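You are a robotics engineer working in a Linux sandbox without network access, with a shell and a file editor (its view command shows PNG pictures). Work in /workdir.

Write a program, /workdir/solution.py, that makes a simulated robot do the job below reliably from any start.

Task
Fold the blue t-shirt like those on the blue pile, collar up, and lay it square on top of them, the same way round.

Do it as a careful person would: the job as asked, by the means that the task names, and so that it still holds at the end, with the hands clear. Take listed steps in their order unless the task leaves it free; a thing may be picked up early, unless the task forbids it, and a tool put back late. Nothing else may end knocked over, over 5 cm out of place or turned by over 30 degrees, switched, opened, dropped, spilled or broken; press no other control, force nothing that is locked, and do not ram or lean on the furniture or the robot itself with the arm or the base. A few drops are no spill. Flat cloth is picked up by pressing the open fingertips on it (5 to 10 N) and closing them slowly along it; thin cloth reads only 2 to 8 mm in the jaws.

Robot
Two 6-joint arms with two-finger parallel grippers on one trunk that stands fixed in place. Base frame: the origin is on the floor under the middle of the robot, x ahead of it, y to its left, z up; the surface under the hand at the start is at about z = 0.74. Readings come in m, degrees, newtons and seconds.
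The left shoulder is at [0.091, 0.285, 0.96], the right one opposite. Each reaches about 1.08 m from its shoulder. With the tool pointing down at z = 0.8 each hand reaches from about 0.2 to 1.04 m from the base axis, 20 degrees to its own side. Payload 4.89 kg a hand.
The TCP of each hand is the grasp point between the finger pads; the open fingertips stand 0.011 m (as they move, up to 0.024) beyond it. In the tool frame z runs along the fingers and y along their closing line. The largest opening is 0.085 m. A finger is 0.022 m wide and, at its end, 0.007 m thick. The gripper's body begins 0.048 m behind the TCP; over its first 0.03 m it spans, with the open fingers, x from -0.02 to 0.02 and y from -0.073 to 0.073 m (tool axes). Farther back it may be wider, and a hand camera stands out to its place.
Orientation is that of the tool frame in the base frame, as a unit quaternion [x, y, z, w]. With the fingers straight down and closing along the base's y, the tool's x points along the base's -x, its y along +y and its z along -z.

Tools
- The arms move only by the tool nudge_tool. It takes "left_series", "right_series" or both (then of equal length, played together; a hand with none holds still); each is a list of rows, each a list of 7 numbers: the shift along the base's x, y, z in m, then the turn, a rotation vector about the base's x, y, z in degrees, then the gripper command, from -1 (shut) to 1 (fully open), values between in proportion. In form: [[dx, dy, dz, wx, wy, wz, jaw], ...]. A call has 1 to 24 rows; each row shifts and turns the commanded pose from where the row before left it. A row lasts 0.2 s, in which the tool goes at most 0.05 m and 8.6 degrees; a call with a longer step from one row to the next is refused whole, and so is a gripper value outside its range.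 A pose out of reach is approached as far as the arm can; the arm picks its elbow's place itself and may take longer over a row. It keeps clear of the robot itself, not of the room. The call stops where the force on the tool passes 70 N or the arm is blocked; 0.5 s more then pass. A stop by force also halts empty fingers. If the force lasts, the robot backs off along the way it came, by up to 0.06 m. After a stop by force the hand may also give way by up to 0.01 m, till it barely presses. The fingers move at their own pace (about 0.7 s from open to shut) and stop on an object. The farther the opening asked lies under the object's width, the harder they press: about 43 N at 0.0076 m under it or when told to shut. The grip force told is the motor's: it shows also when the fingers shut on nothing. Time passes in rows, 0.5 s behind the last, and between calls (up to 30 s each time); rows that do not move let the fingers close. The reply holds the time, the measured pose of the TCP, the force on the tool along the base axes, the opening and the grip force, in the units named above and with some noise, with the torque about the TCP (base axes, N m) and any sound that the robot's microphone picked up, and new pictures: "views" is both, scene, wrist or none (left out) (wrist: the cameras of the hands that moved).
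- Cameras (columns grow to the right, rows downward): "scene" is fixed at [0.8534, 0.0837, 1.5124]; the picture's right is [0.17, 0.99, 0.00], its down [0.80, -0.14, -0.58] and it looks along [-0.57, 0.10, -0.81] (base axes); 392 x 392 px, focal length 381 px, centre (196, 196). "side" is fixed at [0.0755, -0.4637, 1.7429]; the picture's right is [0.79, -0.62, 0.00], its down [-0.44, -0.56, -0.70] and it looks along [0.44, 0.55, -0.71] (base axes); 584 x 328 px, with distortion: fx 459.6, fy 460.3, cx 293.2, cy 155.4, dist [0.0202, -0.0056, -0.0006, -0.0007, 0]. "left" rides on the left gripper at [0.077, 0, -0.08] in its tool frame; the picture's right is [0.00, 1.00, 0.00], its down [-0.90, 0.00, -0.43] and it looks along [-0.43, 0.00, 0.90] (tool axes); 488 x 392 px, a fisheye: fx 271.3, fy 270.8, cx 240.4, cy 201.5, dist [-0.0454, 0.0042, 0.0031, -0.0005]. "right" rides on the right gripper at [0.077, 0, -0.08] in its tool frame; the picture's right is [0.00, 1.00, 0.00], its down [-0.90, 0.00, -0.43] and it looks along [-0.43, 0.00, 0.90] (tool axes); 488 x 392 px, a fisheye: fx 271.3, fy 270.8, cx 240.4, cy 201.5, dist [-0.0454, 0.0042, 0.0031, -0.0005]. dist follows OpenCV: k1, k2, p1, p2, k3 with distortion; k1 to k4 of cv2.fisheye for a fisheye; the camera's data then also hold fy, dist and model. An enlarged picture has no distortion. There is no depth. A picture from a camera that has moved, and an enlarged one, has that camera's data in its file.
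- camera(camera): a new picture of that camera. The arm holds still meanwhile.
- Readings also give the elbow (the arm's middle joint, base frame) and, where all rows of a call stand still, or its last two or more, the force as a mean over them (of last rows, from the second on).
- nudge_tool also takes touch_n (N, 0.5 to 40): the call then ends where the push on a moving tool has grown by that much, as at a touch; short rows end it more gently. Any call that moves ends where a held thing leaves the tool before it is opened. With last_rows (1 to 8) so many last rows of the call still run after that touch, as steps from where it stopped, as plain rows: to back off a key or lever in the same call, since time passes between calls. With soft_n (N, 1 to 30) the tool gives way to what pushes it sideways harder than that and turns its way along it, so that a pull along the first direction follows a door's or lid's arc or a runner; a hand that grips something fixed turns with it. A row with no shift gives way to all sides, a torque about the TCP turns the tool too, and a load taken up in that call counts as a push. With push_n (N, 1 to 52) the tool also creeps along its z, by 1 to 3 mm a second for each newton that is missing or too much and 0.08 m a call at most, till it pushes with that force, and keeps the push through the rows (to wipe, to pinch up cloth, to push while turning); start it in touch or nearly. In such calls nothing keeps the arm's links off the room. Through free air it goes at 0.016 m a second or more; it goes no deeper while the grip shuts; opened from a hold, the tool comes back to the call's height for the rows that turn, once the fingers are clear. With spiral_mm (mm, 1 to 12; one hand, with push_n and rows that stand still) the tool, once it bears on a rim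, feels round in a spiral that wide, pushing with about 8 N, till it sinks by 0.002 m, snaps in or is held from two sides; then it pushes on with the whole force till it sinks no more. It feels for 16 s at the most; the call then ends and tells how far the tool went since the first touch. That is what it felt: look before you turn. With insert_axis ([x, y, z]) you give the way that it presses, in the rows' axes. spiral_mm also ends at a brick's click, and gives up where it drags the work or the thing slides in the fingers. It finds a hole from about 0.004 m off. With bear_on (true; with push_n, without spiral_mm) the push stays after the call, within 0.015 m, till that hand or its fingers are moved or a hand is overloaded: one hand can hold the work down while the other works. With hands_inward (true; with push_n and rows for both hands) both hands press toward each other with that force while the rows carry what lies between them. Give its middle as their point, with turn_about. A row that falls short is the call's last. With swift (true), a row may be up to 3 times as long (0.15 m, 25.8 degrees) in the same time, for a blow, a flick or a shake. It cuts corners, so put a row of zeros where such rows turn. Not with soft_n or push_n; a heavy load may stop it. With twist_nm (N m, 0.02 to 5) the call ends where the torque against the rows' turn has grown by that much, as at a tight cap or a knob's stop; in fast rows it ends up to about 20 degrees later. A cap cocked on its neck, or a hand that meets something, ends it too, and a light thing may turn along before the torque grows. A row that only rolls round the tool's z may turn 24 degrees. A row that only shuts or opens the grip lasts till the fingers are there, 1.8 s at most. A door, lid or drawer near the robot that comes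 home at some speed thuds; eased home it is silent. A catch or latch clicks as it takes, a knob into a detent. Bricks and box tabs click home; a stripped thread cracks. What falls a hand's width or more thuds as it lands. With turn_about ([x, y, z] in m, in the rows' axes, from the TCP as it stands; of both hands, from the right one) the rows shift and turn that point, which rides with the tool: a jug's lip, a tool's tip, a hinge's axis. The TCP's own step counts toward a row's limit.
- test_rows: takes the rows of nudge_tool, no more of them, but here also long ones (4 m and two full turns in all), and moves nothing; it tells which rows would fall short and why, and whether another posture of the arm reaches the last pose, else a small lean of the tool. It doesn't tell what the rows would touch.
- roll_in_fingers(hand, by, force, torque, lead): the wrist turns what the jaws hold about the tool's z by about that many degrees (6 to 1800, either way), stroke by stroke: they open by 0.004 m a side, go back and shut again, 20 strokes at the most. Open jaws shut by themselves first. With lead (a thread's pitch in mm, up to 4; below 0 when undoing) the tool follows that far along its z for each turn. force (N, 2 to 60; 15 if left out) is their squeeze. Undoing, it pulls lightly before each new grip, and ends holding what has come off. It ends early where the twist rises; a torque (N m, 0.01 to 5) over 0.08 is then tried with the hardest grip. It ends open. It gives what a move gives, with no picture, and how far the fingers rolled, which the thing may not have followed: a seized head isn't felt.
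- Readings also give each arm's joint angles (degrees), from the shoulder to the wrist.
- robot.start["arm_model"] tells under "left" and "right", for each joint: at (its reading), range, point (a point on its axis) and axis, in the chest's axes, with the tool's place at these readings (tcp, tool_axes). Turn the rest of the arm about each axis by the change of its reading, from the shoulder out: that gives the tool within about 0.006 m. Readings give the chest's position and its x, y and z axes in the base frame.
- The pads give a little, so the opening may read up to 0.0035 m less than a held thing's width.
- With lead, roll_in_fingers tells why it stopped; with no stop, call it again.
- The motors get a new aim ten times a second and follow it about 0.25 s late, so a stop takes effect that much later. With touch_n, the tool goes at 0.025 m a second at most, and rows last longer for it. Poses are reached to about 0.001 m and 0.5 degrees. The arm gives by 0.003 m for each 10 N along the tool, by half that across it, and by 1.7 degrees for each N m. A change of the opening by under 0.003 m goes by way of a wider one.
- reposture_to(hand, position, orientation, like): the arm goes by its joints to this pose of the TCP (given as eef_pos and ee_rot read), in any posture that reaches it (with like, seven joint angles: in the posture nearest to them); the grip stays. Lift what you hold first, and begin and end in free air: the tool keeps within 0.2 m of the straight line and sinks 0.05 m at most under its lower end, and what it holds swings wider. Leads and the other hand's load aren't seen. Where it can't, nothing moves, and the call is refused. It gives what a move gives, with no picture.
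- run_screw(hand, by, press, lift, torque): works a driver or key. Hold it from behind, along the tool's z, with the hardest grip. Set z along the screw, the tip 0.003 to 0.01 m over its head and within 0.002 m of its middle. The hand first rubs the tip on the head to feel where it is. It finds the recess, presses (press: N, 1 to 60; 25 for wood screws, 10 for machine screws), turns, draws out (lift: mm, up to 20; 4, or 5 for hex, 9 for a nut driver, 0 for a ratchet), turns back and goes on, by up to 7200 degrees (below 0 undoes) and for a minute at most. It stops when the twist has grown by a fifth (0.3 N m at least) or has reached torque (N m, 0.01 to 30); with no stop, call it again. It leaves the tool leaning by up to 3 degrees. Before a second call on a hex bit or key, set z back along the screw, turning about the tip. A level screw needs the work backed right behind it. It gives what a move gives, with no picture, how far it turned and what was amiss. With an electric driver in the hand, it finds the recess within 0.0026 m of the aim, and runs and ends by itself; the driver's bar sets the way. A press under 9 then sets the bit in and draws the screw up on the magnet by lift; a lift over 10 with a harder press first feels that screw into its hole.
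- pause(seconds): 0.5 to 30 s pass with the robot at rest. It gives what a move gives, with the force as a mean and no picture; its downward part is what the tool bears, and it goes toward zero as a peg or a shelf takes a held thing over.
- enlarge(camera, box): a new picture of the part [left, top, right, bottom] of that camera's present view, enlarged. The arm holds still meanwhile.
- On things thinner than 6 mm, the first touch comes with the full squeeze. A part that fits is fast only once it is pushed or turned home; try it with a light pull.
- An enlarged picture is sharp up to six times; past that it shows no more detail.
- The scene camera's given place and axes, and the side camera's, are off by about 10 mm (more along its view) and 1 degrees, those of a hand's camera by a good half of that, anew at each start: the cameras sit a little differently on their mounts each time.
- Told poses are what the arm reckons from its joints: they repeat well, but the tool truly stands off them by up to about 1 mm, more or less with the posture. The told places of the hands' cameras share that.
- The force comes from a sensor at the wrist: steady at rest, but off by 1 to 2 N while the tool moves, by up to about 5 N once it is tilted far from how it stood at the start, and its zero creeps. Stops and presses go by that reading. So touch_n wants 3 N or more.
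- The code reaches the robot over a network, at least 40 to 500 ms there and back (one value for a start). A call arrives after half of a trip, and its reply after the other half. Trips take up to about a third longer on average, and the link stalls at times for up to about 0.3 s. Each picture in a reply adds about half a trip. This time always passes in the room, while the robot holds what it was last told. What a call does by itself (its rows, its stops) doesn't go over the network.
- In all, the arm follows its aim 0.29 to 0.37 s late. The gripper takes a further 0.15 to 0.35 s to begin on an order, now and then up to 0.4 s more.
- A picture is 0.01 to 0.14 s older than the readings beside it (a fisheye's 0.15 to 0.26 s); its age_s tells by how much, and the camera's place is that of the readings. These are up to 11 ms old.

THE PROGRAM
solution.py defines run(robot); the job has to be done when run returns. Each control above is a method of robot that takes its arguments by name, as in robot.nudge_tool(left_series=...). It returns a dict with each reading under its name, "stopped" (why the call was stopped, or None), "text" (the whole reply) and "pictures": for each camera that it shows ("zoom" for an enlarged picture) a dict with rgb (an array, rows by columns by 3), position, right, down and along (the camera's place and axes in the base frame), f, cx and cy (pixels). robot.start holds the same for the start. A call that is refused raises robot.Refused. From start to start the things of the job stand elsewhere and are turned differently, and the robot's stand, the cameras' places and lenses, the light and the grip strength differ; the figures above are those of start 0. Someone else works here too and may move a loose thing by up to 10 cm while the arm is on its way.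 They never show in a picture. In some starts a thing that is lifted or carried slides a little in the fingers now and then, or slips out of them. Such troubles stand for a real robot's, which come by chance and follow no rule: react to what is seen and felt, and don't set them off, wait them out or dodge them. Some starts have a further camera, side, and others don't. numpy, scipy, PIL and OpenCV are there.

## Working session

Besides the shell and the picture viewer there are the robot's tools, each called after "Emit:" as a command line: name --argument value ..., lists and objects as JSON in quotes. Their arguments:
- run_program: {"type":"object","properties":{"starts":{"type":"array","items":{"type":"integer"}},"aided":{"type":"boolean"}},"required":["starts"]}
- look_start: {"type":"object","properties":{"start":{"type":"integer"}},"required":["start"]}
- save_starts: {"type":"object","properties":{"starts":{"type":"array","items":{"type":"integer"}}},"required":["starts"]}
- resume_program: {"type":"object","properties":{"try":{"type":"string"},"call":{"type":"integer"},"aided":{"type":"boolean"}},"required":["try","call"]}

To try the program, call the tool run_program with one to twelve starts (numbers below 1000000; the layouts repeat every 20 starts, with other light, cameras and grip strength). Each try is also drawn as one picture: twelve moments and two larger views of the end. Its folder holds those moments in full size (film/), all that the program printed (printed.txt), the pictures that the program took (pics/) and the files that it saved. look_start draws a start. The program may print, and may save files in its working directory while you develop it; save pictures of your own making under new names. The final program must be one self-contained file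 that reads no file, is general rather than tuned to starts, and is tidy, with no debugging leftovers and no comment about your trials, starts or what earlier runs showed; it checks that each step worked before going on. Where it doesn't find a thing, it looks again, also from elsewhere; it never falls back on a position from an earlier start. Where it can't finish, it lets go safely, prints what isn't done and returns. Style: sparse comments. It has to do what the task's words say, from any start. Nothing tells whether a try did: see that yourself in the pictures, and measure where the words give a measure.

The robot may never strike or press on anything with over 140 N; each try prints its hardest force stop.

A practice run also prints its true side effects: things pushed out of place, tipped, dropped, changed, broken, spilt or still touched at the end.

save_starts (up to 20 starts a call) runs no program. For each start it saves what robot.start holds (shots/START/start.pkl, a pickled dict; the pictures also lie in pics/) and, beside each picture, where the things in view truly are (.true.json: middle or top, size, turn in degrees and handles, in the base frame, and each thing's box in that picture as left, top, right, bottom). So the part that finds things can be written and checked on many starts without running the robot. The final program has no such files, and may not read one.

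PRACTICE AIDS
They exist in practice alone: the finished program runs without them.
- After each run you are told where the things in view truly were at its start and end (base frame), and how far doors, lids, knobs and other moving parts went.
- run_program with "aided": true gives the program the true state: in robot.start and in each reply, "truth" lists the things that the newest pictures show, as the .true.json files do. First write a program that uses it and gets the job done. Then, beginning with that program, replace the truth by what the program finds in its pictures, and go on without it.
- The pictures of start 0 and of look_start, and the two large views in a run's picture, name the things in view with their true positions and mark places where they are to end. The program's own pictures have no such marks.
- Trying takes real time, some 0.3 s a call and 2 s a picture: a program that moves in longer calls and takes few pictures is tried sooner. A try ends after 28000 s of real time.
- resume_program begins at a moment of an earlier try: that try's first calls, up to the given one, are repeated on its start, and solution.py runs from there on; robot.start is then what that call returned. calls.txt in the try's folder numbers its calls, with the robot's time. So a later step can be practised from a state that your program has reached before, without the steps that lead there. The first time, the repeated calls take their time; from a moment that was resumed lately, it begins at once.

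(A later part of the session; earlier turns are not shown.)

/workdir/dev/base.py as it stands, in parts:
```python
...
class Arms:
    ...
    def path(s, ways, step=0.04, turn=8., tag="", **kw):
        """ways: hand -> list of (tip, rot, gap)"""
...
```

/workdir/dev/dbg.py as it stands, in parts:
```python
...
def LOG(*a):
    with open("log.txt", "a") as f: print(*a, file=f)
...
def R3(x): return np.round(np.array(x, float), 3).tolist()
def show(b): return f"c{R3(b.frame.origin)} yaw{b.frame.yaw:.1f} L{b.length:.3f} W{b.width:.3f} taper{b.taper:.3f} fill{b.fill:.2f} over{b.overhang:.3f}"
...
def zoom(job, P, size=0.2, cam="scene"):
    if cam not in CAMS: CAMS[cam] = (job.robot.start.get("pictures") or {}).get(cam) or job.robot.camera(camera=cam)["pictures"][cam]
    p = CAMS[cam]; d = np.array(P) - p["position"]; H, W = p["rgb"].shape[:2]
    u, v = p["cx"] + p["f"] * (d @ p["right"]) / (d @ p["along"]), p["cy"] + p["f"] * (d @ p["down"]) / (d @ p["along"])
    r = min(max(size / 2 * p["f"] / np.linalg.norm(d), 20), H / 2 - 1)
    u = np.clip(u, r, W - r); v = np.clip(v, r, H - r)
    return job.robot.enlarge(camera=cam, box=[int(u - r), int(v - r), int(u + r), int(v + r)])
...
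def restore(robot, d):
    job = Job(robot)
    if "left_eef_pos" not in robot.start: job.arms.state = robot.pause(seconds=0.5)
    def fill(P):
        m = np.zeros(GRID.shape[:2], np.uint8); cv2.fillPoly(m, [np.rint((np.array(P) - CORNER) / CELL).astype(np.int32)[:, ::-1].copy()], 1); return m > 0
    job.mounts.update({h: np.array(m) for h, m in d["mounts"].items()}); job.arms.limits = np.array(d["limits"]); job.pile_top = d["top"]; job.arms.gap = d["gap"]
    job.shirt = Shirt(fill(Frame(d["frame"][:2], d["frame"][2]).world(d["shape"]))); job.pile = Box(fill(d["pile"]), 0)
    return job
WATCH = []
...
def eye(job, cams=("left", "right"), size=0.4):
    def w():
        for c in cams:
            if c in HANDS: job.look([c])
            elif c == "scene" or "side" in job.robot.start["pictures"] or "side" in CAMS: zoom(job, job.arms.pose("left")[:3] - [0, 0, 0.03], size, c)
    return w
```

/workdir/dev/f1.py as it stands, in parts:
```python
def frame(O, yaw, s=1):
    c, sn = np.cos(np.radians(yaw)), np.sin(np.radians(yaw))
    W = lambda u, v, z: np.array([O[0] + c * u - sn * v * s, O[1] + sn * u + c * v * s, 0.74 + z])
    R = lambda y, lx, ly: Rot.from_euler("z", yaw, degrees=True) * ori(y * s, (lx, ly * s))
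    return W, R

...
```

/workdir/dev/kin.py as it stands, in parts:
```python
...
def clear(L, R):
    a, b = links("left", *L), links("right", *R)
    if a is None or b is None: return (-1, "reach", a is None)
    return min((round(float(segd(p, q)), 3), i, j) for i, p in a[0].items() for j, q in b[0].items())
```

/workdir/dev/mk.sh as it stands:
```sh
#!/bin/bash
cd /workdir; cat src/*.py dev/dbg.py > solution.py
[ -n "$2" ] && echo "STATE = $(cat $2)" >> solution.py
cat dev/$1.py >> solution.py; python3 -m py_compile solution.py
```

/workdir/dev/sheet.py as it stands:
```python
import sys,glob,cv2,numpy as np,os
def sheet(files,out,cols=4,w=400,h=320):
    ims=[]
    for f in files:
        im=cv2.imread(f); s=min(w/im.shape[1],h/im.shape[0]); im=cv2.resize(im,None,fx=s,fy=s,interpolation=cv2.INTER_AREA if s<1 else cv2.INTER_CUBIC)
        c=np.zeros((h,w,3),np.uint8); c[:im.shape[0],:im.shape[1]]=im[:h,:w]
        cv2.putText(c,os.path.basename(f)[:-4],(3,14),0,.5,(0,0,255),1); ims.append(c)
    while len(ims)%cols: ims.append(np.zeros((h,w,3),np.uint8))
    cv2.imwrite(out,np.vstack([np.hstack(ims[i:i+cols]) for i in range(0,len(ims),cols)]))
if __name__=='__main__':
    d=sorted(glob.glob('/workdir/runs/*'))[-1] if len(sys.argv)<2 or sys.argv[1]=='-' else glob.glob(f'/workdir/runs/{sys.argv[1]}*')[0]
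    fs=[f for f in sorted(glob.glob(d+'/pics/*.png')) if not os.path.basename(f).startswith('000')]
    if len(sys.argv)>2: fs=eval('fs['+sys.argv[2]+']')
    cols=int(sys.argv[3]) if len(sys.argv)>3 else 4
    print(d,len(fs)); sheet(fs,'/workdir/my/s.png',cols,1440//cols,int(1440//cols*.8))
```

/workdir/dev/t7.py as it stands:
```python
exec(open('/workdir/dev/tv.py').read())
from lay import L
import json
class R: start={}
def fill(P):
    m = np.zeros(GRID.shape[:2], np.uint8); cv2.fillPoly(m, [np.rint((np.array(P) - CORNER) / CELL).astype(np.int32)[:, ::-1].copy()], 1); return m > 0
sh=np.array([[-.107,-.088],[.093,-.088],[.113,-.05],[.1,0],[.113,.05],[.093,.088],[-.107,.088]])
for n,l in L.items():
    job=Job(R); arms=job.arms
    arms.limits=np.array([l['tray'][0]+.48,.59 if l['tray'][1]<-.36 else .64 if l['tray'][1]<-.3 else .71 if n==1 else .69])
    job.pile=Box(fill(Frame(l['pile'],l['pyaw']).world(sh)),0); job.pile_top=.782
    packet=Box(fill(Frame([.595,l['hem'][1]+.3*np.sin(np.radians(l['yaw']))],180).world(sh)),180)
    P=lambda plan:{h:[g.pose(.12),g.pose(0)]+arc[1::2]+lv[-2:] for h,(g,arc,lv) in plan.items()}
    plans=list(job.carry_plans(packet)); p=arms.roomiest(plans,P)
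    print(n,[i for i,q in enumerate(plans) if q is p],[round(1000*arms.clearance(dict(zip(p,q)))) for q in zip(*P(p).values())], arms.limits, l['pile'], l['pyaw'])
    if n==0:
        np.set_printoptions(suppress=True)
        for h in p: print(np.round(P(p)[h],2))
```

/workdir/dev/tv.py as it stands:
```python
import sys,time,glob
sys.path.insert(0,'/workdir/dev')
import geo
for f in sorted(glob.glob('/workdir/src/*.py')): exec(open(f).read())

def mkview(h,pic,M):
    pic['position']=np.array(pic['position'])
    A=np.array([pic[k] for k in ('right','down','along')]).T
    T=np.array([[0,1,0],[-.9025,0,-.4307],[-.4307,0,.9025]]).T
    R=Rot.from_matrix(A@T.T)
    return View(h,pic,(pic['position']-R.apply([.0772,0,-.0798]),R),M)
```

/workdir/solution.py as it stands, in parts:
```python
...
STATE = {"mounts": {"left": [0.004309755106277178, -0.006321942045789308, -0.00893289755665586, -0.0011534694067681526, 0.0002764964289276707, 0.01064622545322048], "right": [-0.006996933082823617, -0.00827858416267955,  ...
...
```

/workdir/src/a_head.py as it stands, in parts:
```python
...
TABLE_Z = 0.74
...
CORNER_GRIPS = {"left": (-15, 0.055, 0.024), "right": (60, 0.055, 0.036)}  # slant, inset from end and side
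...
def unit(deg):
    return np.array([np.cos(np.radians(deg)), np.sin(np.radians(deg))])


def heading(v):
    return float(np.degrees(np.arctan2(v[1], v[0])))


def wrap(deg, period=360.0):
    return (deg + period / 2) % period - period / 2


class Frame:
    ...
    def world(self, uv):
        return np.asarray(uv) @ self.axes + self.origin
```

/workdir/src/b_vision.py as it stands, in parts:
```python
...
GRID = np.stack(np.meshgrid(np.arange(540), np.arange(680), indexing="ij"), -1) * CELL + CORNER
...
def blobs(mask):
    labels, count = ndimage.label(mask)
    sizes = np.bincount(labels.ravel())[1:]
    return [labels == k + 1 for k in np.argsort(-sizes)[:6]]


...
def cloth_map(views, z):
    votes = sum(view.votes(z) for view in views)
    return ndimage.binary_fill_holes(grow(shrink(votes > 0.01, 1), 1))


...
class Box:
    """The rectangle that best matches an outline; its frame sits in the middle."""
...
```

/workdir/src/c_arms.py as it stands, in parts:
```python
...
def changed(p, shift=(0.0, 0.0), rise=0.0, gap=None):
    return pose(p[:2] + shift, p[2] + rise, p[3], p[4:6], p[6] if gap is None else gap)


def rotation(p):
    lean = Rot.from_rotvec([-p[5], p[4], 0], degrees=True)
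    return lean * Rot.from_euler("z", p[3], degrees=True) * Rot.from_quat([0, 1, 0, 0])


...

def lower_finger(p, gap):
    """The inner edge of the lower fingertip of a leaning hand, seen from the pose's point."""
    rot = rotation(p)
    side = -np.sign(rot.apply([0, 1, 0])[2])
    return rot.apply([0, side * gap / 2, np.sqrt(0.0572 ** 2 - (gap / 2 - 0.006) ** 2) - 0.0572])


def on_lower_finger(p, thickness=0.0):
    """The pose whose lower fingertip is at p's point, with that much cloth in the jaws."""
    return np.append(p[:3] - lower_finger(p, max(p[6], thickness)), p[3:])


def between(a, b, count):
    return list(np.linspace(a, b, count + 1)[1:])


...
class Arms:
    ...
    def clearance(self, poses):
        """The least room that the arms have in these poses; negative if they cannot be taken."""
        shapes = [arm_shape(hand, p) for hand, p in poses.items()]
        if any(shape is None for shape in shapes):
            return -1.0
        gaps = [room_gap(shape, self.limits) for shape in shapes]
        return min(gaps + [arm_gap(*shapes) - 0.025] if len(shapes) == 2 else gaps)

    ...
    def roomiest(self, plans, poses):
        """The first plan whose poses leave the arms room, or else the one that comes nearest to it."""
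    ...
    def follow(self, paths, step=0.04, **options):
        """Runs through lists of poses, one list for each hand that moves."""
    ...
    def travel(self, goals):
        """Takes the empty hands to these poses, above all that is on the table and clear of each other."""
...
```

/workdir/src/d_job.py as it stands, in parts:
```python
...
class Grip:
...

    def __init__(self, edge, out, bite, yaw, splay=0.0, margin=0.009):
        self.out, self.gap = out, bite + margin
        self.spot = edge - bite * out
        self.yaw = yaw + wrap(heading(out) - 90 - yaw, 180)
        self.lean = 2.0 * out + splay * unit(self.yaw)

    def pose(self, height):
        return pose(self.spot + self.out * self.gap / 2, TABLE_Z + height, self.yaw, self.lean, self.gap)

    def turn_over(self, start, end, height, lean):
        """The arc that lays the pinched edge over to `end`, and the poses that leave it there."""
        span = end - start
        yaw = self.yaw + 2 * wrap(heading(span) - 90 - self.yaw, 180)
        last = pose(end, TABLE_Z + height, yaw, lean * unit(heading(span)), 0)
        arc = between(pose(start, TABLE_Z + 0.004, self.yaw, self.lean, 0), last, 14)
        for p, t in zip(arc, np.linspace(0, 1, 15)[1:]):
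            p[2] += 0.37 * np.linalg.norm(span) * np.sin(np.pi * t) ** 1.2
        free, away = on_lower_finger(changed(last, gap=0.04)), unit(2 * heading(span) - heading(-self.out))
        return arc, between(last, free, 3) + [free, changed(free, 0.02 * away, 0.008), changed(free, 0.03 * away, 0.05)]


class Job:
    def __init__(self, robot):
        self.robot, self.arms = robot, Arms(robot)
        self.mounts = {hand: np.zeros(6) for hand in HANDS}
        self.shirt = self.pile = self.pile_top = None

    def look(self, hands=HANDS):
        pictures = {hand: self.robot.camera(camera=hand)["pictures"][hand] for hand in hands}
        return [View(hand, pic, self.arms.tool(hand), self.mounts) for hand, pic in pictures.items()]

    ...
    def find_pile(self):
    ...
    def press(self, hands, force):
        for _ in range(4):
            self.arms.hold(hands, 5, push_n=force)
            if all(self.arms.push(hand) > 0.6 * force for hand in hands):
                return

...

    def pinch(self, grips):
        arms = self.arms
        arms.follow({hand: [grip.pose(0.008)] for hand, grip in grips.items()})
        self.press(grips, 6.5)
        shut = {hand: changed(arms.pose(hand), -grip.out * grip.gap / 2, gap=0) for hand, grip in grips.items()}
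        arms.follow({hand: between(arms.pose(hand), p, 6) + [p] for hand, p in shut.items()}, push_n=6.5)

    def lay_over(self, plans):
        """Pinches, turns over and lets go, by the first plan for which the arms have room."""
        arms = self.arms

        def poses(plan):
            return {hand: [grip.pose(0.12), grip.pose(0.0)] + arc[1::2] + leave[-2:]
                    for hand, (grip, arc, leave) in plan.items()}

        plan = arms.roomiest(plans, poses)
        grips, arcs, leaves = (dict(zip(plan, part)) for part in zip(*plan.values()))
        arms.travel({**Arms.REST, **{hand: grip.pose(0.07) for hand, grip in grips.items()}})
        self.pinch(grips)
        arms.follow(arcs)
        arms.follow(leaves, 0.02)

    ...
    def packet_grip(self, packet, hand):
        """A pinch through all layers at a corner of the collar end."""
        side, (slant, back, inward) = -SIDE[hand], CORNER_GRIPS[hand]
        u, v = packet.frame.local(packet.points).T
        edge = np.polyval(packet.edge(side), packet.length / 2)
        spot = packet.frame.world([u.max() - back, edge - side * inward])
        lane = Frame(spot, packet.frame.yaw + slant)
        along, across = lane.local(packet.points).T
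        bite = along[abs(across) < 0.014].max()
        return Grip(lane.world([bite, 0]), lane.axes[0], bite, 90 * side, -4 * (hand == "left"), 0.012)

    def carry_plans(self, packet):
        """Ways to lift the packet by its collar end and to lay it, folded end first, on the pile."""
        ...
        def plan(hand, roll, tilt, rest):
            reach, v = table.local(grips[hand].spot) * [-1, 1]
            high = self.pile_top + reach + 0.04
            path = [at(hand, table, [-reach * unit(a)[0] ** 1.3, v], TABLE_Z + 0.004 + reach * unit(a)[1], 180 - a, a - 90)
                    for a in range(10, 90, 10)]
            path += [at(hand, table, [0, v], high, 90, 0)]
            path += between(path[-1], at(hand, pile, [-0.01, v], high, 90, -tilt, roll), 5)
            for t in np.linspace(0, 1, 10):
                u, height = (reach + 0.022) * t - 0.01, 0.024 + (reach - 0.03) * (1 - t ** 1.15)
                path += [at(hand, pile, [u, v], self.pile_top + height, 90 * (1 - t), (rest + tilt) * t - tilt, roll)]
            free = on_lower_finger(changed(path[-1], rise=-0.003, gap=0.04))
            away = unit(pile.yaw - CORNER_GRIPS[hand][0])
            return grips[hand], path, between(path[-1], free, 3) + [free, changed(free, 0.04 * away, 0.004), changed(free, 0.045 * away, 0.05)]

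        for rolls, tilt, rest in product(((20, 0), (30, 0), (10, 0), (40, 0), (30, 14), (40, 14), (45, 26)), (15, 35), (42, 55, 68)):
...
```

```bash
cd /workdir && for s in 75 85; do sed -i "s/\"right\": ([0-9]*, /\"right\": ($s, /" src/a_head.py; python3 dev/t7.py | grep -v '^ *\[' ; done
```

```text
0 [1] [29, 29, 26, 67, 72, 73, 73, 71, 44, 42, 29, 20, 16, 16, 11, 10] [0.98 0.69] [0.497 0.495] 2.0
1 [18] [29, 29, 26, 67, 72, 73, 72, 69, 51, 52, 49, 48, 36, 20, 19, 17] [0.98 0.71] [0.454 0.545] 2.0
2 [19] [29, 29, 26, 67, 72, 73, 72, 69, 1, 5, 35, 26, 16, -3, 5, 4] [0.88 0.59] [0.353 0.444] 6.0
3 [30] [29, 29, 26, 67, 72, 73, 72, 69, 53, 15, -4, 3, 15, -3, -6, -7] [0.98 0.64] [0.571 0.452] 8.0
4 [26] [29, 29, 26, 67, 72, 73, 72, 70, 47, 17, 16, 26, 25, 6, 21, 19] [0.88 0.59] [0.484 0.4  ] 11.0
5 [26] [29, 29, 26, 67, 72, 73, 72, 70, 67, 17, 16, 35, 28, 6, 17, 15] [0.88 0.64] [0.442 0.458] 15.0
6 [6] [29, 29, 26, 67, 72, 73, 72, 70, 8, 20, 25, 20, 19, 19, 21, 20] [0.93 0.59] [0.398 0.418] -8.0
7 [6] [29, 29, 26, 67, 72, 73, 72, 69, 18, 18, 21, 27, 36, 38, 51, 51] [0.93 0.59] [0.537 0.415] -15.0
8 [1] [29, 29, 26, 67, 72, 73, 73, 71, 19, 14, 8, 8, 13, 23, 22, 21] [0.93 0.59] [0.455 0.395] -6.0
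9 [26] [29, 29, 26, 67, 72, 73, 73, 71, 34, 17, 16, 19, 22, 6, 25, 23] [0.93 0.59] [0.471 0.42 ] 4.0
10 [26] [29, 29, 26, 67, 72, 73, 72, 70, 13, 17, 16, 22, 20, 6, 16, 15] [0.88 0.59] [0.377 0.427] 7.0
11 [26] [29, 29, 26, 67, 72, 73, 72, 70, 45, 17, 16, 14, 10, 6, 2, 0] [0.93 0.59] [0.401 0.429] 11.0
12 [38] [29, 29, 26, 67, 72, 73, 72, 67, 30, -34, -40, -7, 30, -3, 6, 10] [1.03 0.69] [0.617 0.508] -12.0
13 [26] [29, 29, 26, 67, 72, 73, 72, 70, 28, 17, 10, 4, 2, 3, -3, -5] [0.93 0.59] [0.52  0.424] 12.0
14 [7] [29, 29, 26, 67, 72, 73, 72, 70, 65, 66, 52, 42, 35, 8, 25, 24] [0.93 0.59] [0.382 0.373] 8.0
15 [21] [29, 29, 26, 67, 72, 73, 72, 69, 15, 16, 31, 39, 48, 25, 41, 39] [0.88 0.69] [0.344 0.5  ] 2.0
16 [31] [29, 29, 26, 67, 72, 73, 72, 69, 35, 16, 6, 19, 17, 17, 15, 14] [0.93 0.59] [0.512 0.444] 1.0
17 [26] [29, 29, 26, 67, 72, 73, 71, 69, 53, 17, 19, 21, 14, 6, 0, -2] [0.88 0.59] [0.497 0.395] 20.0
18 [0] [29, 29, 26, 67, 72, 73, 72, 70, 20, 17, 17, 24, 36, 50, 55, 55] [0.93 0.59] [0.432 0.392] -17.0
19 [0] [29, 29, 26, 67, 72, 73, 73, 71, 33, 34, 24, 16, 12, 10, 9, 8] [0.98 0.69] [0.508 0.496] -5.0
0 [1] [27, 27, 26, 68, 72, 74, 73, 72, 44, 36, 29, 20, 16, 16, 11, 10] [0.98 0.69] [0.497 0.495] 2.0
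1 [7] [27, 27, 26, 68, 72, 74, 73, 71, 33, 31, 30, 32, 34, 9, 26, 25] [0.98 0.71] [0.454 0.545] 2.0
2 [22] [27, 27, 26, 68, 72, 74, 72, 69, 30, 19, -1, 6, 5, -3, 5, 4] [0.88 0.59] [0.353 0.444] 6.0
3 [18] [27, 27, 26, 68, 72, 74, 72, 69, 52, 35, 22, 34, 15, -3, -6, -7] [0.98 0.64] [0.571 0.452] 8.0
4 [19] [27, 27, 26, 68, 72, 74, 72, 69, 52, 37, 34, 40, 29, -3, 18, 16] [0.88 0.59] [0.484 0.4  ] 11.0
5 [19] [27, 27, 26, 68, 72, 74, 72, 69, 52, 37, 33, 44, 28, -3, 7, 5] [0.88 0.64] [0.442 0.458] 15.0
6 [18] [27, 27, 26, 68, 72, 74, 72, 69, 21, 34, 21, 37, 45, 27, 48, 47] [0.93 0.59] [0.398 0.418] -8.0
7 [6] [27, 27, 26, 68, 72, 74, 72, 70, 18, 18, 21, 27, 36, 40, 51, 51] [0.93 0.59] [0.537 0.415] -15.0
8 [1] [27, 27, 26, 68, 72, 74, 73, 71, 19, 14, 8, 8, 13, 23, 22, 21] [0.93 0.59] [0.455 0.395] -6.0
9 [19] [27, 27, 26, 68, 72, 74, 72, 69, 52, 36, 32, 36, 29, -3, 24, 26] [0.93 0.59] [0.471 0.42 ] 4.0
10 [19] [27, 27, 26, 68, 72, 74, 72, 69, 37, 36, 32, 33, 25, -3, 14, 13] [0.88 0.59] [0.377 0.427] 7.0
11 [19] [27, 27, 26, 68, 72, 74, 72, 69, 52, 36, 33, 24, 12, -3, -3, -5] [0.93 0.59] [0.401 0.429] 11.0
12 [0] [27, 27, 26, 68, 72, 74, 73, 71, 12, 10, 9, 11, 17, 25, 27, 26] [1.03 0.69] [0.617 0.508] -12.0
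13 [19] [27, 27, 26, 68, 72, 74, 72, 69, 52, 37, 31, 18, 7, -3, -8, -10] [0.93 0.59] [0.52  0.424] 12.0
14 [7] [27, 27, 26, 68, 72, 74, 73, 70, 62, 36, 32, 42, 35, 9, 25, 24] [0.93 0.59] [0.382 0.373] 8.0
15 [22] [27, 27, 26, 68, 72, 74, 72, 69, 8, 11, -1, 32, 39, -3, 24, 31] [0.88 0.69] [0.344 0.5  ] 2.0
16 [19] [27, 27, 26, 68, 72, 74, 72, 69, 35, 32, 24, 19, 17, -3, 15, 14] [0.93 0.59] [0.512 0.444] 1.0
17 [19] [27, 27, 26, 68, 72, 74, 71, 68, 52, 47, 38, 30, 13, -3, -11, -13] [0.88 0.59] [0.497 0.395] 20.0
18 [0] [27, 27, 26, 68, 72, 74, 72, 70, 17, 17, 17, 24, 36, 50, 55, 55] [0.93 0.59] [0.432 0.392] -17.0
19 [0] [27, 27, 26, 68, 72, 74, 73, 72, 33, 34, 21, 16, 12, 10, 9, 8] [0.98 0.69] [0.508 0.496] -5.0
```

```bash
cd /workdir && cat > dev/f3.py <<'E'

def final(job):
    arms, P, top = job.arms, job.pile.frame, job.pile_top
    WATCH.clear()
    job.find_pile(); LOG("end", show(job.pile)); zoom(job, [*job.pile.frame.origin, 0.79], 0.35, "scene")
    arms.travel({"left": pose(P.world([0.05, -0.15]), top + 0.06, 0, (0, -60))}); job.look(["left"])

def go(job, paths, step=0.02):
    LOG("clear", R3([job.arms.clearance(dict(zip(paths, p))) for p in zip(*paths.values())]))
    job.arms.follow(paths, step)
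E
cat dev/f3.py > dev/e12.py; cat >> dev/e12.py <<'E'

def run(robot):
    job = restore(robot, STATE); arms = job.arms; job.pile_top = 0.782
    m = cloth_map(job.look(), TABLE_Z + 0.012)
    packet = Box([b for b in blobs(m) if GRID[b][:, 1].mean() < 0.25][0], 180); LOG(show(packet))
    P = lambda plan:{h:[g.pose(.12),g.pose(0)]+arc[1::2]+lv[-2:] for h,(g,arc,lv) in plan.items()}
    plan = arms.roomiest(job.carry_plans(packet), P)
    grips, arcs, leaves = (dict(zip(plan, part)) for part in zip(*plan.values()))
    arms.travel({h: g.pose(0.07) for h, g in grips.items()})
    job.pinch(grips); eye(job, ("left", "right", "scene"))()
    WATCH.append(eye(job, ("left", "right", "scene")))
    for a, b in ((0, 14), (14, 19), (19, 24)):
        go(job, {h: p[a:b] for h, p in arcs.items()}, 0.03)
    WATCH.clear()
    go(job, leaves)
    final(job)
E
sed -i "s/\"right\": ([0-9]*, /\"right\": (60, /" src/a_head.py; bash dev/mk.sh e12 runs/014_start0/s4.json
cat > dev/lg.sh <<'E'
cd /workdir; d=$(ls -d runs/${1}* | tail -1); echo $d; grep -v '^clear' $d/log.txt | uniq | sed "s/'//g; s/, /,/g" | cut -c1-${2:-300}
E
```

```text
(no output)
```

Emit:
resume_program --try "runs/014_start0" --call 48 --aided true

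```text
start 0: the program ran to its end; ended at 167 s after 29 calls; force stops 0; side effects: none; picture: runs/015_start0/film.png
truly, at the start (base frame, m): blue t-shirt middle [0.548, 0.139, 0.742], its own corners (two of the hem, then the upper outer ends) [[0.314, -0.024, 0.742], [0.319, 0.309, 0.742], [0.666, 0.39, 0.743], [0.659, -0.115, 0.743]], the middle of its top edge [0.751, 0.136, 0.742], 100% lying open; folded blue t-shirt middle [0.497, 0.495, 0.771], turned -88.0 degrees; folded blue t-shirt middle [0.507, 0.5, 0.75], turned -91.0 degrees; white order tray middle [0.5, -0.285, 0.76], turned -90.0 degrees
truly, at the end (base frame, m): blue t-shirt middle [0.488, 0.508, 0.797], its own corners (two of the hem, then the upper outer ends) [[0.591, 0.532, 0.793], [0.602, 0.473, 0.8], [0.504, 0.559, 0.79], [0.47, 0.469, 0.796]], the middle of its top edge [0.577, 0.53, 0.797], 26% lying open; folded blue t-shirt middle [0.497, 0.495, 0.771], turned -88.0 degrees; folded blue t-shirt middle [0.507, 0.5, 0.75], turned -91.0 degrees; white order tray middle [0.5, -0.285, 0.76], turned -90.0 degrees
```

```bash
cd /workdir && bash dev/lg.sh; python3 dev/sheet.py - 2: 4
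```

```text
runs/015_start0
   TRUTH {corners: [[0.49,0.051,0.748],[0.692,0.045,0.753],[0.71,0.206,0.763],[0.505,0.23,0.748]],top_z: 0.781,own_corners: [[0.51,0.178,0.747],[0.505,0.098,0.746],[0.582,0.188,0.755],[0.588,0.094,0.753]],lies_open: 0.27,neck: [0.489,0.142,0.742]}
c[0.598,0.132] yaw176.2 L0.221 W0.176 taper0.005 fill0.99 over0.009
[123.4|155] n24 l:[0.512,0.211,0.81][-109,-1,4] F-0.4 g54.2/0 r:[0.514,0.059,0.81][146,-1,-2] F-0.6 g65.5/0 
[124.9|158] n2 l:[0.512,0.21,0.748][-109,-1,4] F0.3 g54.2/0 r:[0.514,0.059,0.748][147,-1,-1] F-0.4 g56.9/0 
[126.9|168] n5P l:[0.513,0.209,0.744][-109,-1,4] F4.4 g54.2/0 r:[0.515,0.06,0.742][147,-1,-2] F5.8 g57.3/1 
[130.1|189] n7P l:[0.539,0.2,0.748][-109,-1,4] F8.0 g5.1/22 r:[0.531,0.082,0.747][147,-1,-1] F6.5 g6.6/27 
   TRUTH {corners: [[0.477,0.092,0.75],[0.691,0.043,0.753],[0.707,0.205,0.764],[0.515,0.205,0.746]],top_z: 0.781,own_corners: [[0.513,0.176,0.748],[0.508,0.104,0.744],[0.582,0.186,0.755],[0.587,0.092,0.753]],lies_open: 0.24,neck: [0.497,0.146,0.75]}
[138.4|237] n24 l:[0.626,0.282,0.993][-92,5,8] F0.0 g4.3/43 r:[0.623,0.164,0.993][90,3,-63] F1.8 g6.2/26 
[142.5|255] n15 l:[0.37,0.555,0.993][-85,16,-13] F0.0 g4.3/43 r:[0.377,0.436,0.993][104,23,-71] F4.2 g6.2/26 
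   TRUTH {corners: [[0.354,0.427,0.859],[0.384,0.407,0.999],[0.41,0.588,0.851],[0.366,0.589,0.891]],top_z: 1.024,own_corners: [[0.36,0.523,0.997],[0.368,0.458,1.02],[0.37,0.557,0.932],[0.36,0.462,0.91]],lies_open: 0.09,neck: [0.321,0.505,0.999]}
   TRUTH {corners: [[0.358,0.427,0.859],[0.384,0.407,0.999],[0.413,0.59,0.834],[0.368,0.588,0.928]],top_z: 1.024,own_corners: [[0.36,0.523,0.997],[0.368,0.458,1.02],[0.372,0.557,0.932],[0.363,0.463,0.909]],lies_open: 0.1,neck: [0.321,0.505,0.998]}
[147.5|283] n10 l:[0.458,0.558,0.893][-74,23,-13] F0.2 g4.3/43 r:[0.464,0.439,0.893][62,10,-70] F3.1 g6.2/25 
   TRUTH {corners: [[0.363,0.426,0.786],[0.465,0.41,0.902],[0.463,0.585,0.872],[0.377,0.598,0.808]],top_z: 0.927,own_corners: [[0.456,0.525,0.897],[0.472,0.466,0.917],[0.45,0.556,0.829],[0.418,0.466,0.807]],lies_open: 0.15,neck: [0.409,0.503,0.893]}
[152.5|326] n10 l:[0.567,0.564,0.806][-63,35,-16] F-0.2 g4.3/42 r:[0.573,0.445,0.806][35,21,-43] F3.4 g6.2/25 
   TRUTH {corners: [[0.402,0.598,0.8],[0.403,0.42,0.802],[0.579,0.424,0.827],[0.563,0.584,0.809]],top_z: 0.833,own_corners: [[0.576,0.536,0.808],[0.596,0.475,0.81],[0.504,0.559,0.79],[0.471,0.47,0.797]],lies_open: 0.24,neck: [0.572,0.522,0.813]}
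[157.2|367] n10 l:[0.594,0.568,0.859][-63,35,-16] F-0.7 g40.6/0 r:[0.588,0.419,0.867][35,20,-43] F2.0 g39.8/0 
[161.9|373] n18 l:[0.514,0.484,0.982][0,18,-5] F0.1 g85.0/0 r:[0.45,-0.18,1.02][0,0,0] F-0.4 g85.0/0 
   TRUTH {corners: [[0.399,0.598,0.798],[0.402,0.42,0.8],[0.601,0.418,0.79],[0.601,0.586,0.796]],top_z: 0.824,own_corners: [[0.591,0.532,0.793],[0.602,0.473,0.8],[0.504,0.559,0.79],[0.47,0.469,0.796]],lies_open: 0.26,neck: [0.577,0.53,0.797]}
end c[0.499,0.509] yaw-0.8 L0.221 W0.202 taper-0.014 fill0.98 over0.004
[166.4|378] n11 l:[0.552,0.347,0.841][0,0,-60] F-0.4 g85.0/0 r:[0.45,-0.18,1.02][0,0,0] F-1.3 g85.0/0 
   TRUTH {corners: [[0.399,0.598,0.798],[0.402,0.42,0.8],[0.601,0.418,0.79],[0.601,0.586,0.796]],top_z: 0.824,own_corners: [[0.591,0.532,0.793],[0.602,0.473,0.8],[0.504,0.559,0.79],[0.47,0.469,0.796]],lies_open: 0.26,neck: [0.577,0.53,0.797]}
/workdir/runs/015_start0 16
```

View /workdir/my/s.png

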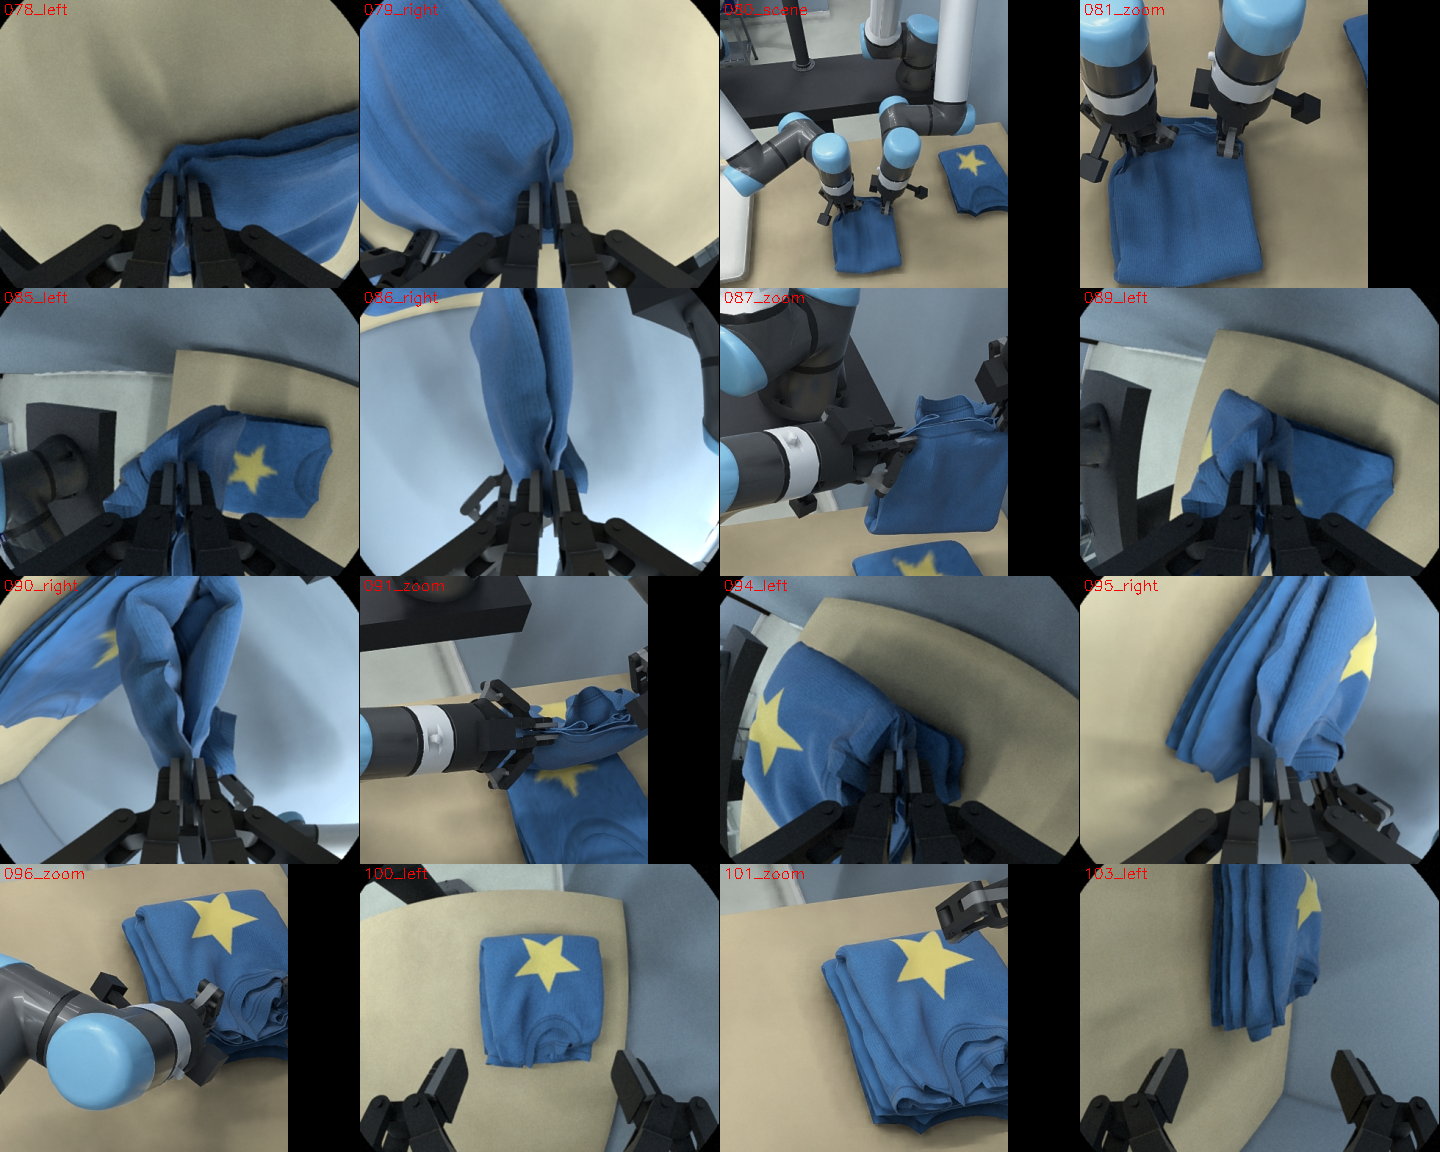

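```bash
cd /workdir && cat > dev/big.py <<'E'
import sys,glob; sys.path.insert(0,'/workdir/dev')
from sheet import sheet
d=sorted(glob.glob('/workdir/runs/*'))[-1] if sys.argv[1]=='-' else glob.glob(f'/workdir/runs/{sys.argv[1]}*')[0]
sheet([glob.glob(f'{d}/pics/{int(n):03d}_*.png')[0] for n in sys.argv[2:]],'/workdir/my/s2.png',2,680,600)
E
python3 dev/big.py 015 81 96 100 101
```

```text
(no output)
```

View /workdir/my/s2.png

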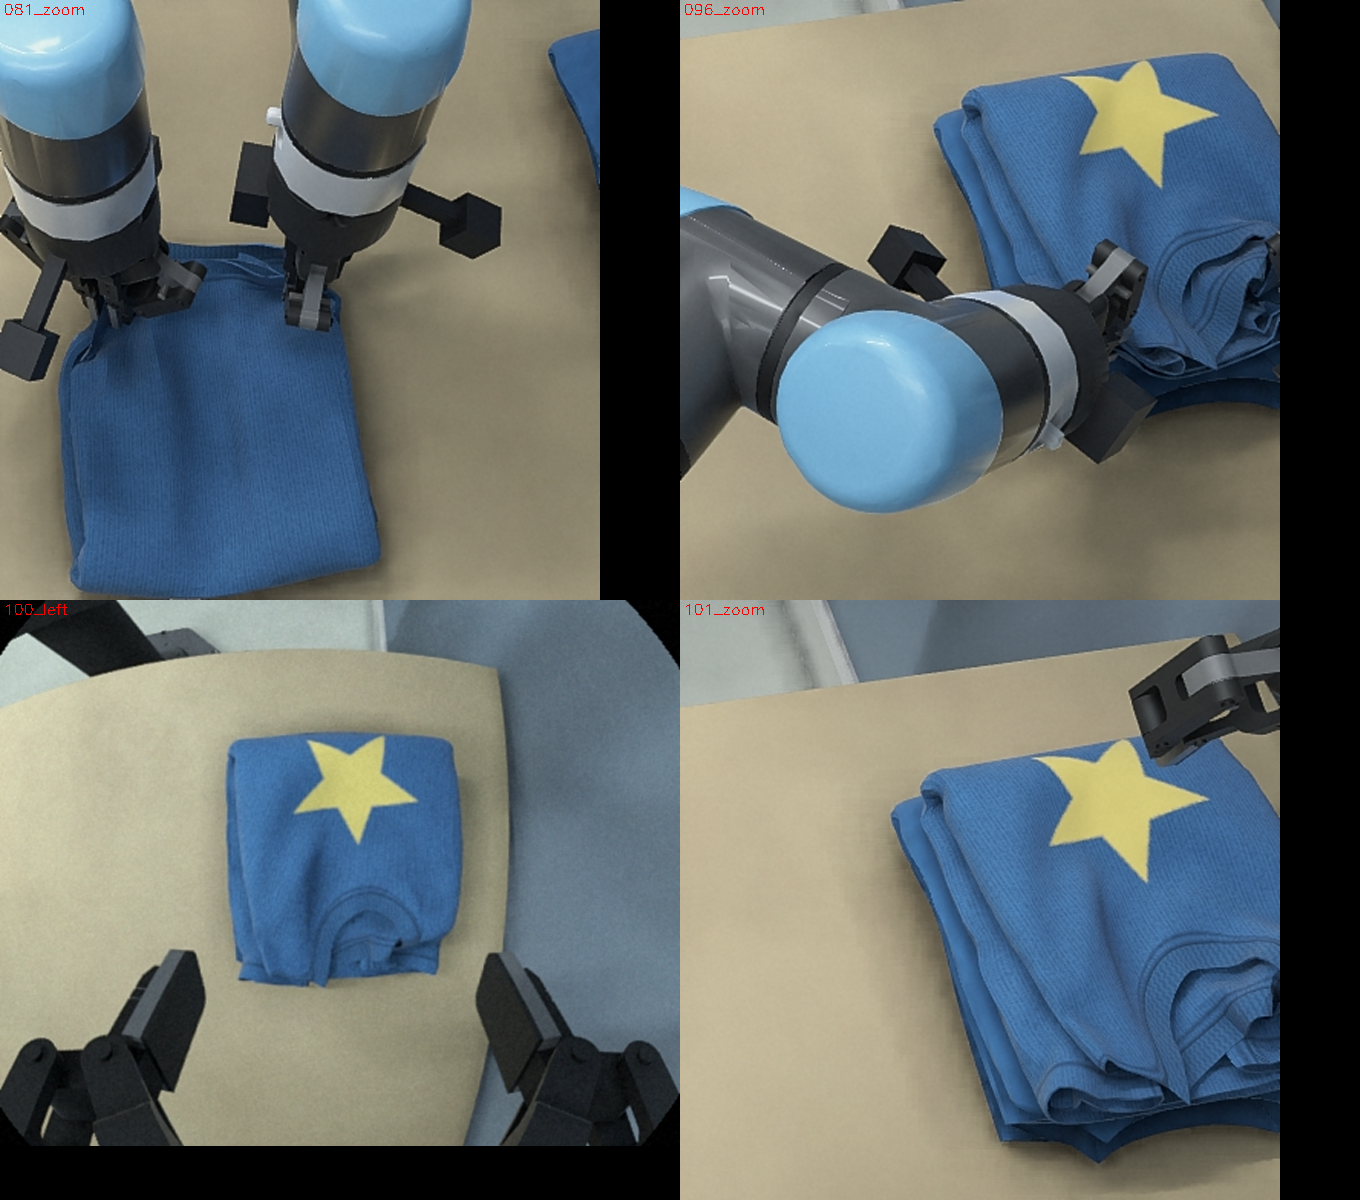

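```bash
cd /workdir && python3 - <<'E'
s=open('src/c_arms.py').read()
i=s.index('def lower_finger'); j=s.index('def between')
s=s[:i]+'''def fingertip(p, toward, thickness=0.0):
    """The inner edge of the fingertip on that side, seen from the pose's point."""
    rot, half = rotation(p), max(p[6], thickness) / 2
    side = np.sign(rot.apply([0, 1, 0])[:2] @ toward)
    return rot.apply([0, side * half, np.sqrt(0.0572 ** 2 - (half - 0.006) ** 2) - 0.0572])


def on_finger(p, toward, thickness=0.0):
    """The pose that has the fingertip on that side at p's point."""
    return np.append(p[:3] - fingertip(p, toward, thickness), p[3:])


'''+s[j:]
open('src/c_arms.py','w').write(s)
s=open('src/d_job.py').read()
i=s.index('    def __init__(self, edge'); j=s.index('    def turn_over')
s=s[:i]+'''    def __init__(self, edge, out, bite, yaw, splay=0.0, margin=0.009, thickness=0.0015):
        self.out, self.gap, self.thickness = out, bite + margin, thickness
        self.spot = edge - bite * out
        self.yaw = yaw + wrap(heading(out) - 90 - yaw, 180)
        self.lean = splay * unit(self.yaw)

    def pose(self, height, share=1.0):
        """The inner fingertip is at that height, the outer one lower by the cloth's thickness."""
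        gap = share * self.gap
        lean = self.lean + self.out * heading([max(gap, 0.02), self.thickness])
        return on_finger(pose(self.spot, TABLE_Z + height, self.yaw, lean, gap), -self.out, self.thickness)

'''+s[j:]
s=s.replace('on_lower_finger(changed(last, gap=0.04))','on_finger(changed(last, gap=0.04), span)')
s=s.replace('''            free = on_lower_finger(changed(path[-1], rise=-0.003, gap=0.04))
            away = unit(pile.yaw - CORNER_GRIPS[hand][0])
''','''            away = unit(pile.yaw - CORNER_GRIPS[hand][0])
            free = on_finger(changed(path[-1], rise=-0.003, gap=0.04), away)
''')
i=s.index('    def pinch'); j=s.index('    def lay_over')
s=s[:i]+'''    def pinch(self, grips):
        arms, paths = self.arms, {}
        arms.follow({hand: [grip.pose(0.009 + grip.thickness)] for hand, grip in grips.items()})
        self.press(grips, 6.5)
        for hand, grip in grips.items():
            height = arms.pose(hand)[2] - grip.pose(0)[2]
            paths[hand] = [grip.pose(height, share / 6) for share in (5, 4, 3, 2, 1, 0, 0)]
        arms.follow(paths, push_n=6.5)

'''+s[j:]
s=s.replace('''-4 * (hand == "left"), 0.012)''','''-4 * (hand == "left"), 0.012, 0.0075)''')
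open('src/d_job.py','w').write(s)
E
bash dev/mk.sh e12 runs/014_start0/s4.json
```

```text
(no output)
```

Emit:
resume_program --try "runs/014_start0" --call 48 --aided true

```text
start 0: the program ran to its end; ended at 171 s after 29 calls; force stops 0; side effects: none; picture: runs/016_start0/film.png
truly, at the start (base frame, m): blue t-shirt middle [0.548, 0.139, 0.742], its own corners (two of the hem, then the upper outer ends) [[0.314, -0.024, 0.742], [0.319, 0.309, 0.742], [0.666, 0.39, 0.743], [0.659, -0.115, 0.743]], the middle of its top edge [0.751, 0.136, 0.742], 100% lying open; folded blue t-shirt middle [0.497, 0.495, 0.771], turned -88.0 degrees; folded blue t-shirt middle [0.507, 0.5, 0.75], turned -91.0 degrees; white order tray middle [0.5, -0.285, 0.76], turned -90.0 degrees
truly, at the end (base frame, m): blue t-shirt middle [0.495, 0.511, 0.795], its own corners (two of the hem, then the upper outer ends) [[0.593, 0.531, 0.791], [0.601, 0.468, 0.798], [0.511, 0.558, 0.79], [0.472, 0.484, 0.794]], the middle of its top edge [0.584, 0.507, 0.798], 25% lying open; folded blue t-shirt middle [0.497, 0.495, 0.771], turned -88.0 degrees; folded blue t-shirt middle [0.507, 0.5, 0.75], turned -91.0 degrees; white order tray middle [0.5, -0.285, 0.76], turned -90.0 degrees
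```

```bash
cd /workdir && bash dev/lg.sh; python3 dev/sheet.py - 2: 4
```

```text
runs/016_start0
   TRUTH {corners: [[0.49,0.051,0.748],[0.692,0.045,0.753],[0.71,0.206,0.763],[0.505,0.23,0.748]],top_z: 0.781,own_corners: [[0.51,0.178,0.747],[0.505,0.098,0.746],[0.582,0.188,0.755],[0.588,0.094,0.753]],lies_open: 0.27,neck: [0.489,0.142,0.742]}
c[0.598,0.132] yaw176.3 L0.221 W0.176 taper0.005 fill0.99 over0.009
[123.3|11] n24 l:[0.514,0.21,0.803][-109,-6,6] F-0.2 g55.0/0 r:[0.515,0.061,0.802][146,-4,-6] F-0.3 g56.6/0 
[124.8|15] n2 l:[0.514,0.209,0.749][-109,-6,6] F0.4 g55.0/0 r:[0.515,0.059,0.748][146,-4,-6] F-1.1 g56.6/0 
[126.8|28] n5P l:[0.515,0.208,0.742][-109,-6,6] F4.3 g55.0/1 r:[0.516,0.061,0.74][146,-4,-6] F6.6 g56.9/2 
[134.0|109] n7P l:[0.535,0.203,0.748][-109,-18,10] F6.3 g8.2/22 r:[0.529,0.081,0.746][146,-11,-17] F7.6 g7.0/34 
   TRUTH {corners: [[0.478,0.095,0.747],[0.69,0.05,0.753],[0.702,0.213,0.764],[0.538,0.226,0.752]],top_z: 0.781,own_corners: [[0.514,0.174,0.762],[0.508,0.106,0.744],[0.577,0.191,0.754],[0.585,0.096,0.753]],lies_open: 0.24,neck: [0.497,0.149,0.744]}
   TRUTH {corners: [[0.478,0.095,0.747],[0.69,0.05,0.753],[0.702,0.213,0.764],[0.538,0.226,0.752]],top_z: 0.781,own_corners: [[0.514,0.174,0.762],[0.508,0.106,0.744],[0.577,0.191,0.755],[0.585,0.096,0.753]],lies_open: 0.24,neck: [0.497,0.149,0.744]}
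[142.2|196] n24 l:[0.644,0.263,0.994][-92,4,10] F-0.4 g7.0/19 r:[0.638,0.144,0.992][90,2,-62] F2.3 g6.6/32 
[146.5|230] n16 l:[0.37,0.553,0.994][-85,16,-14] F0.0 g7.0/17 r:[0.376,0.435,0.992][104,24,-71] F4.2 g6.6/33 
   TRUTH {corners: [[0.358,0.592,0.891],[0.356,0.423,0.887],[0.388,0.404,1.003],[0.396,0.595,0.856]],top_z: 1.033,own_corners: [[0.366,0.517,0.996],[0.371,0.456,1.021],[0.377,0.556,0.945],[0.362,0.461,0.911]],lies_open: 0.08,neck: [0.351,0.499,0.991]}
   TRUTH {corners: [[0.359,0.591,0.891],[0.357,0.423,0.887],[0.388,0.404,1.003],[0.397,0.595,0.856]],top_z: 1.033,own_corners: [[0.366,0.517,0.996],[0.371,0.456,1.021],[0.377,0.556,0.945],[0.362,0.461,0.911]],lies_open: 0.08,neck: [0.351,0.499,0.991]}
[151.2|268] n10 l:[0.459,0.558,0.894][-74,23,-13] F0.2 g6.6/18 r:[0.464,0.439,0.894][63,11,-70] F3.6 g6.6/32 
   TRUTH {corners: [[0.362,0.425,0.783],[0.47,0.407,0.904],[0.464,0.59,0.843],[0.372,0.6,0.779]],top_z: 0.934,own_corners: [[0.46,0.523,0.895],[0.477,0.464,0.918],[0.454,0.552,0.83],[0.417,0.478,0.8]],lies_open: 0.15,neck: [0.45,0.504,0.894]}
   TRUTH {corners: [[0.362,0.425,0.783],[0.469,0.407,0.904],[0.464,0.59,0.843],[0.372,0.6,0.779]],top_z: 0.934,own_corners: [[0.46,0.523,0.895],[0.477,0.464,0.918],[0.454,0.552,0.83],[0.417,0.478,0.8]],lies_open: 0.15,neck: [0.45,0.504,0.894]}
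[156.0|305] n10 l:[0.567,0.563,0.806][-63,35,-16] F-0.5 g6.6/17 r:[0.572,0.444,0.805][35,21,-43] F3.1 g6.6/32 
   TRUTH {corners: [[0.41,0.42,0.803],[0.583,0.42,0.829],[0.564,0.587,0.804],[0.406,0.593,0.79]],top_z: 0.831,own_corners: [[0.582,0.529,0.802],[0.598,0.473,0.808],[0.511,0.558,0.789],[0.472,0.484,0.794]],lies_open: 0.24,neck: [0.58,0.51,0.801]}
[160.8|339] n10 l:[0.593,0.568,0.86][-63,35,-16] F0.4 g40.2/0 r:[0.589,0.419,0.867][35,20,-43] F1.4 g39.8/0 
[165.4|343] n18 l:[0.515,0.483,0.981][0,18,-5] F-1.0 g85.0/0 r:[0.449,-0.18,1.02][0,0,0] F-1.2 g85.0/0 
   TRUTH {corners: [[0.405,0.593,0.788],[0.409,0.42,0.802],[0.598,0.419,0.803],[0.607,0.586,0.791]],top_z: 0.819,own_corners: [[0.593,0.531,0.791],[0.601,0.468,0.798],[0.511,0.558,0.79],[0.472,0.484,0.794]],lies_open: 0.25,neck: [0.584,0.507,0.798]}
end c[0.5,0.509] yaw-1.6 L0.222 W0.203 taper-0.021 fill0.97 over0.015
[170.0|347] n11 l:[0.551,0.348,0.842][0,0,-60] F0.0 g85.0/0 r:[0.449,-0.18,1.02][0,0,0] F-0.5 g85.0/0 
   TRUTH {corners: [[0.405,0.593,0.788],[0.409,0.42,0.802],[0.598,0.419,0.803],[0.607,0.586,0.791]],top_z: 0.819,own_corners: [[0.593,0.531,0.791],[0.601,0.468,0.798],[0.511,0.558,0.79],[0.472,0.484,0.794]],lies_open: 0.25,neck: [0.584,0.507,0.798]}
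/workdir/runs/016_start0 16
```

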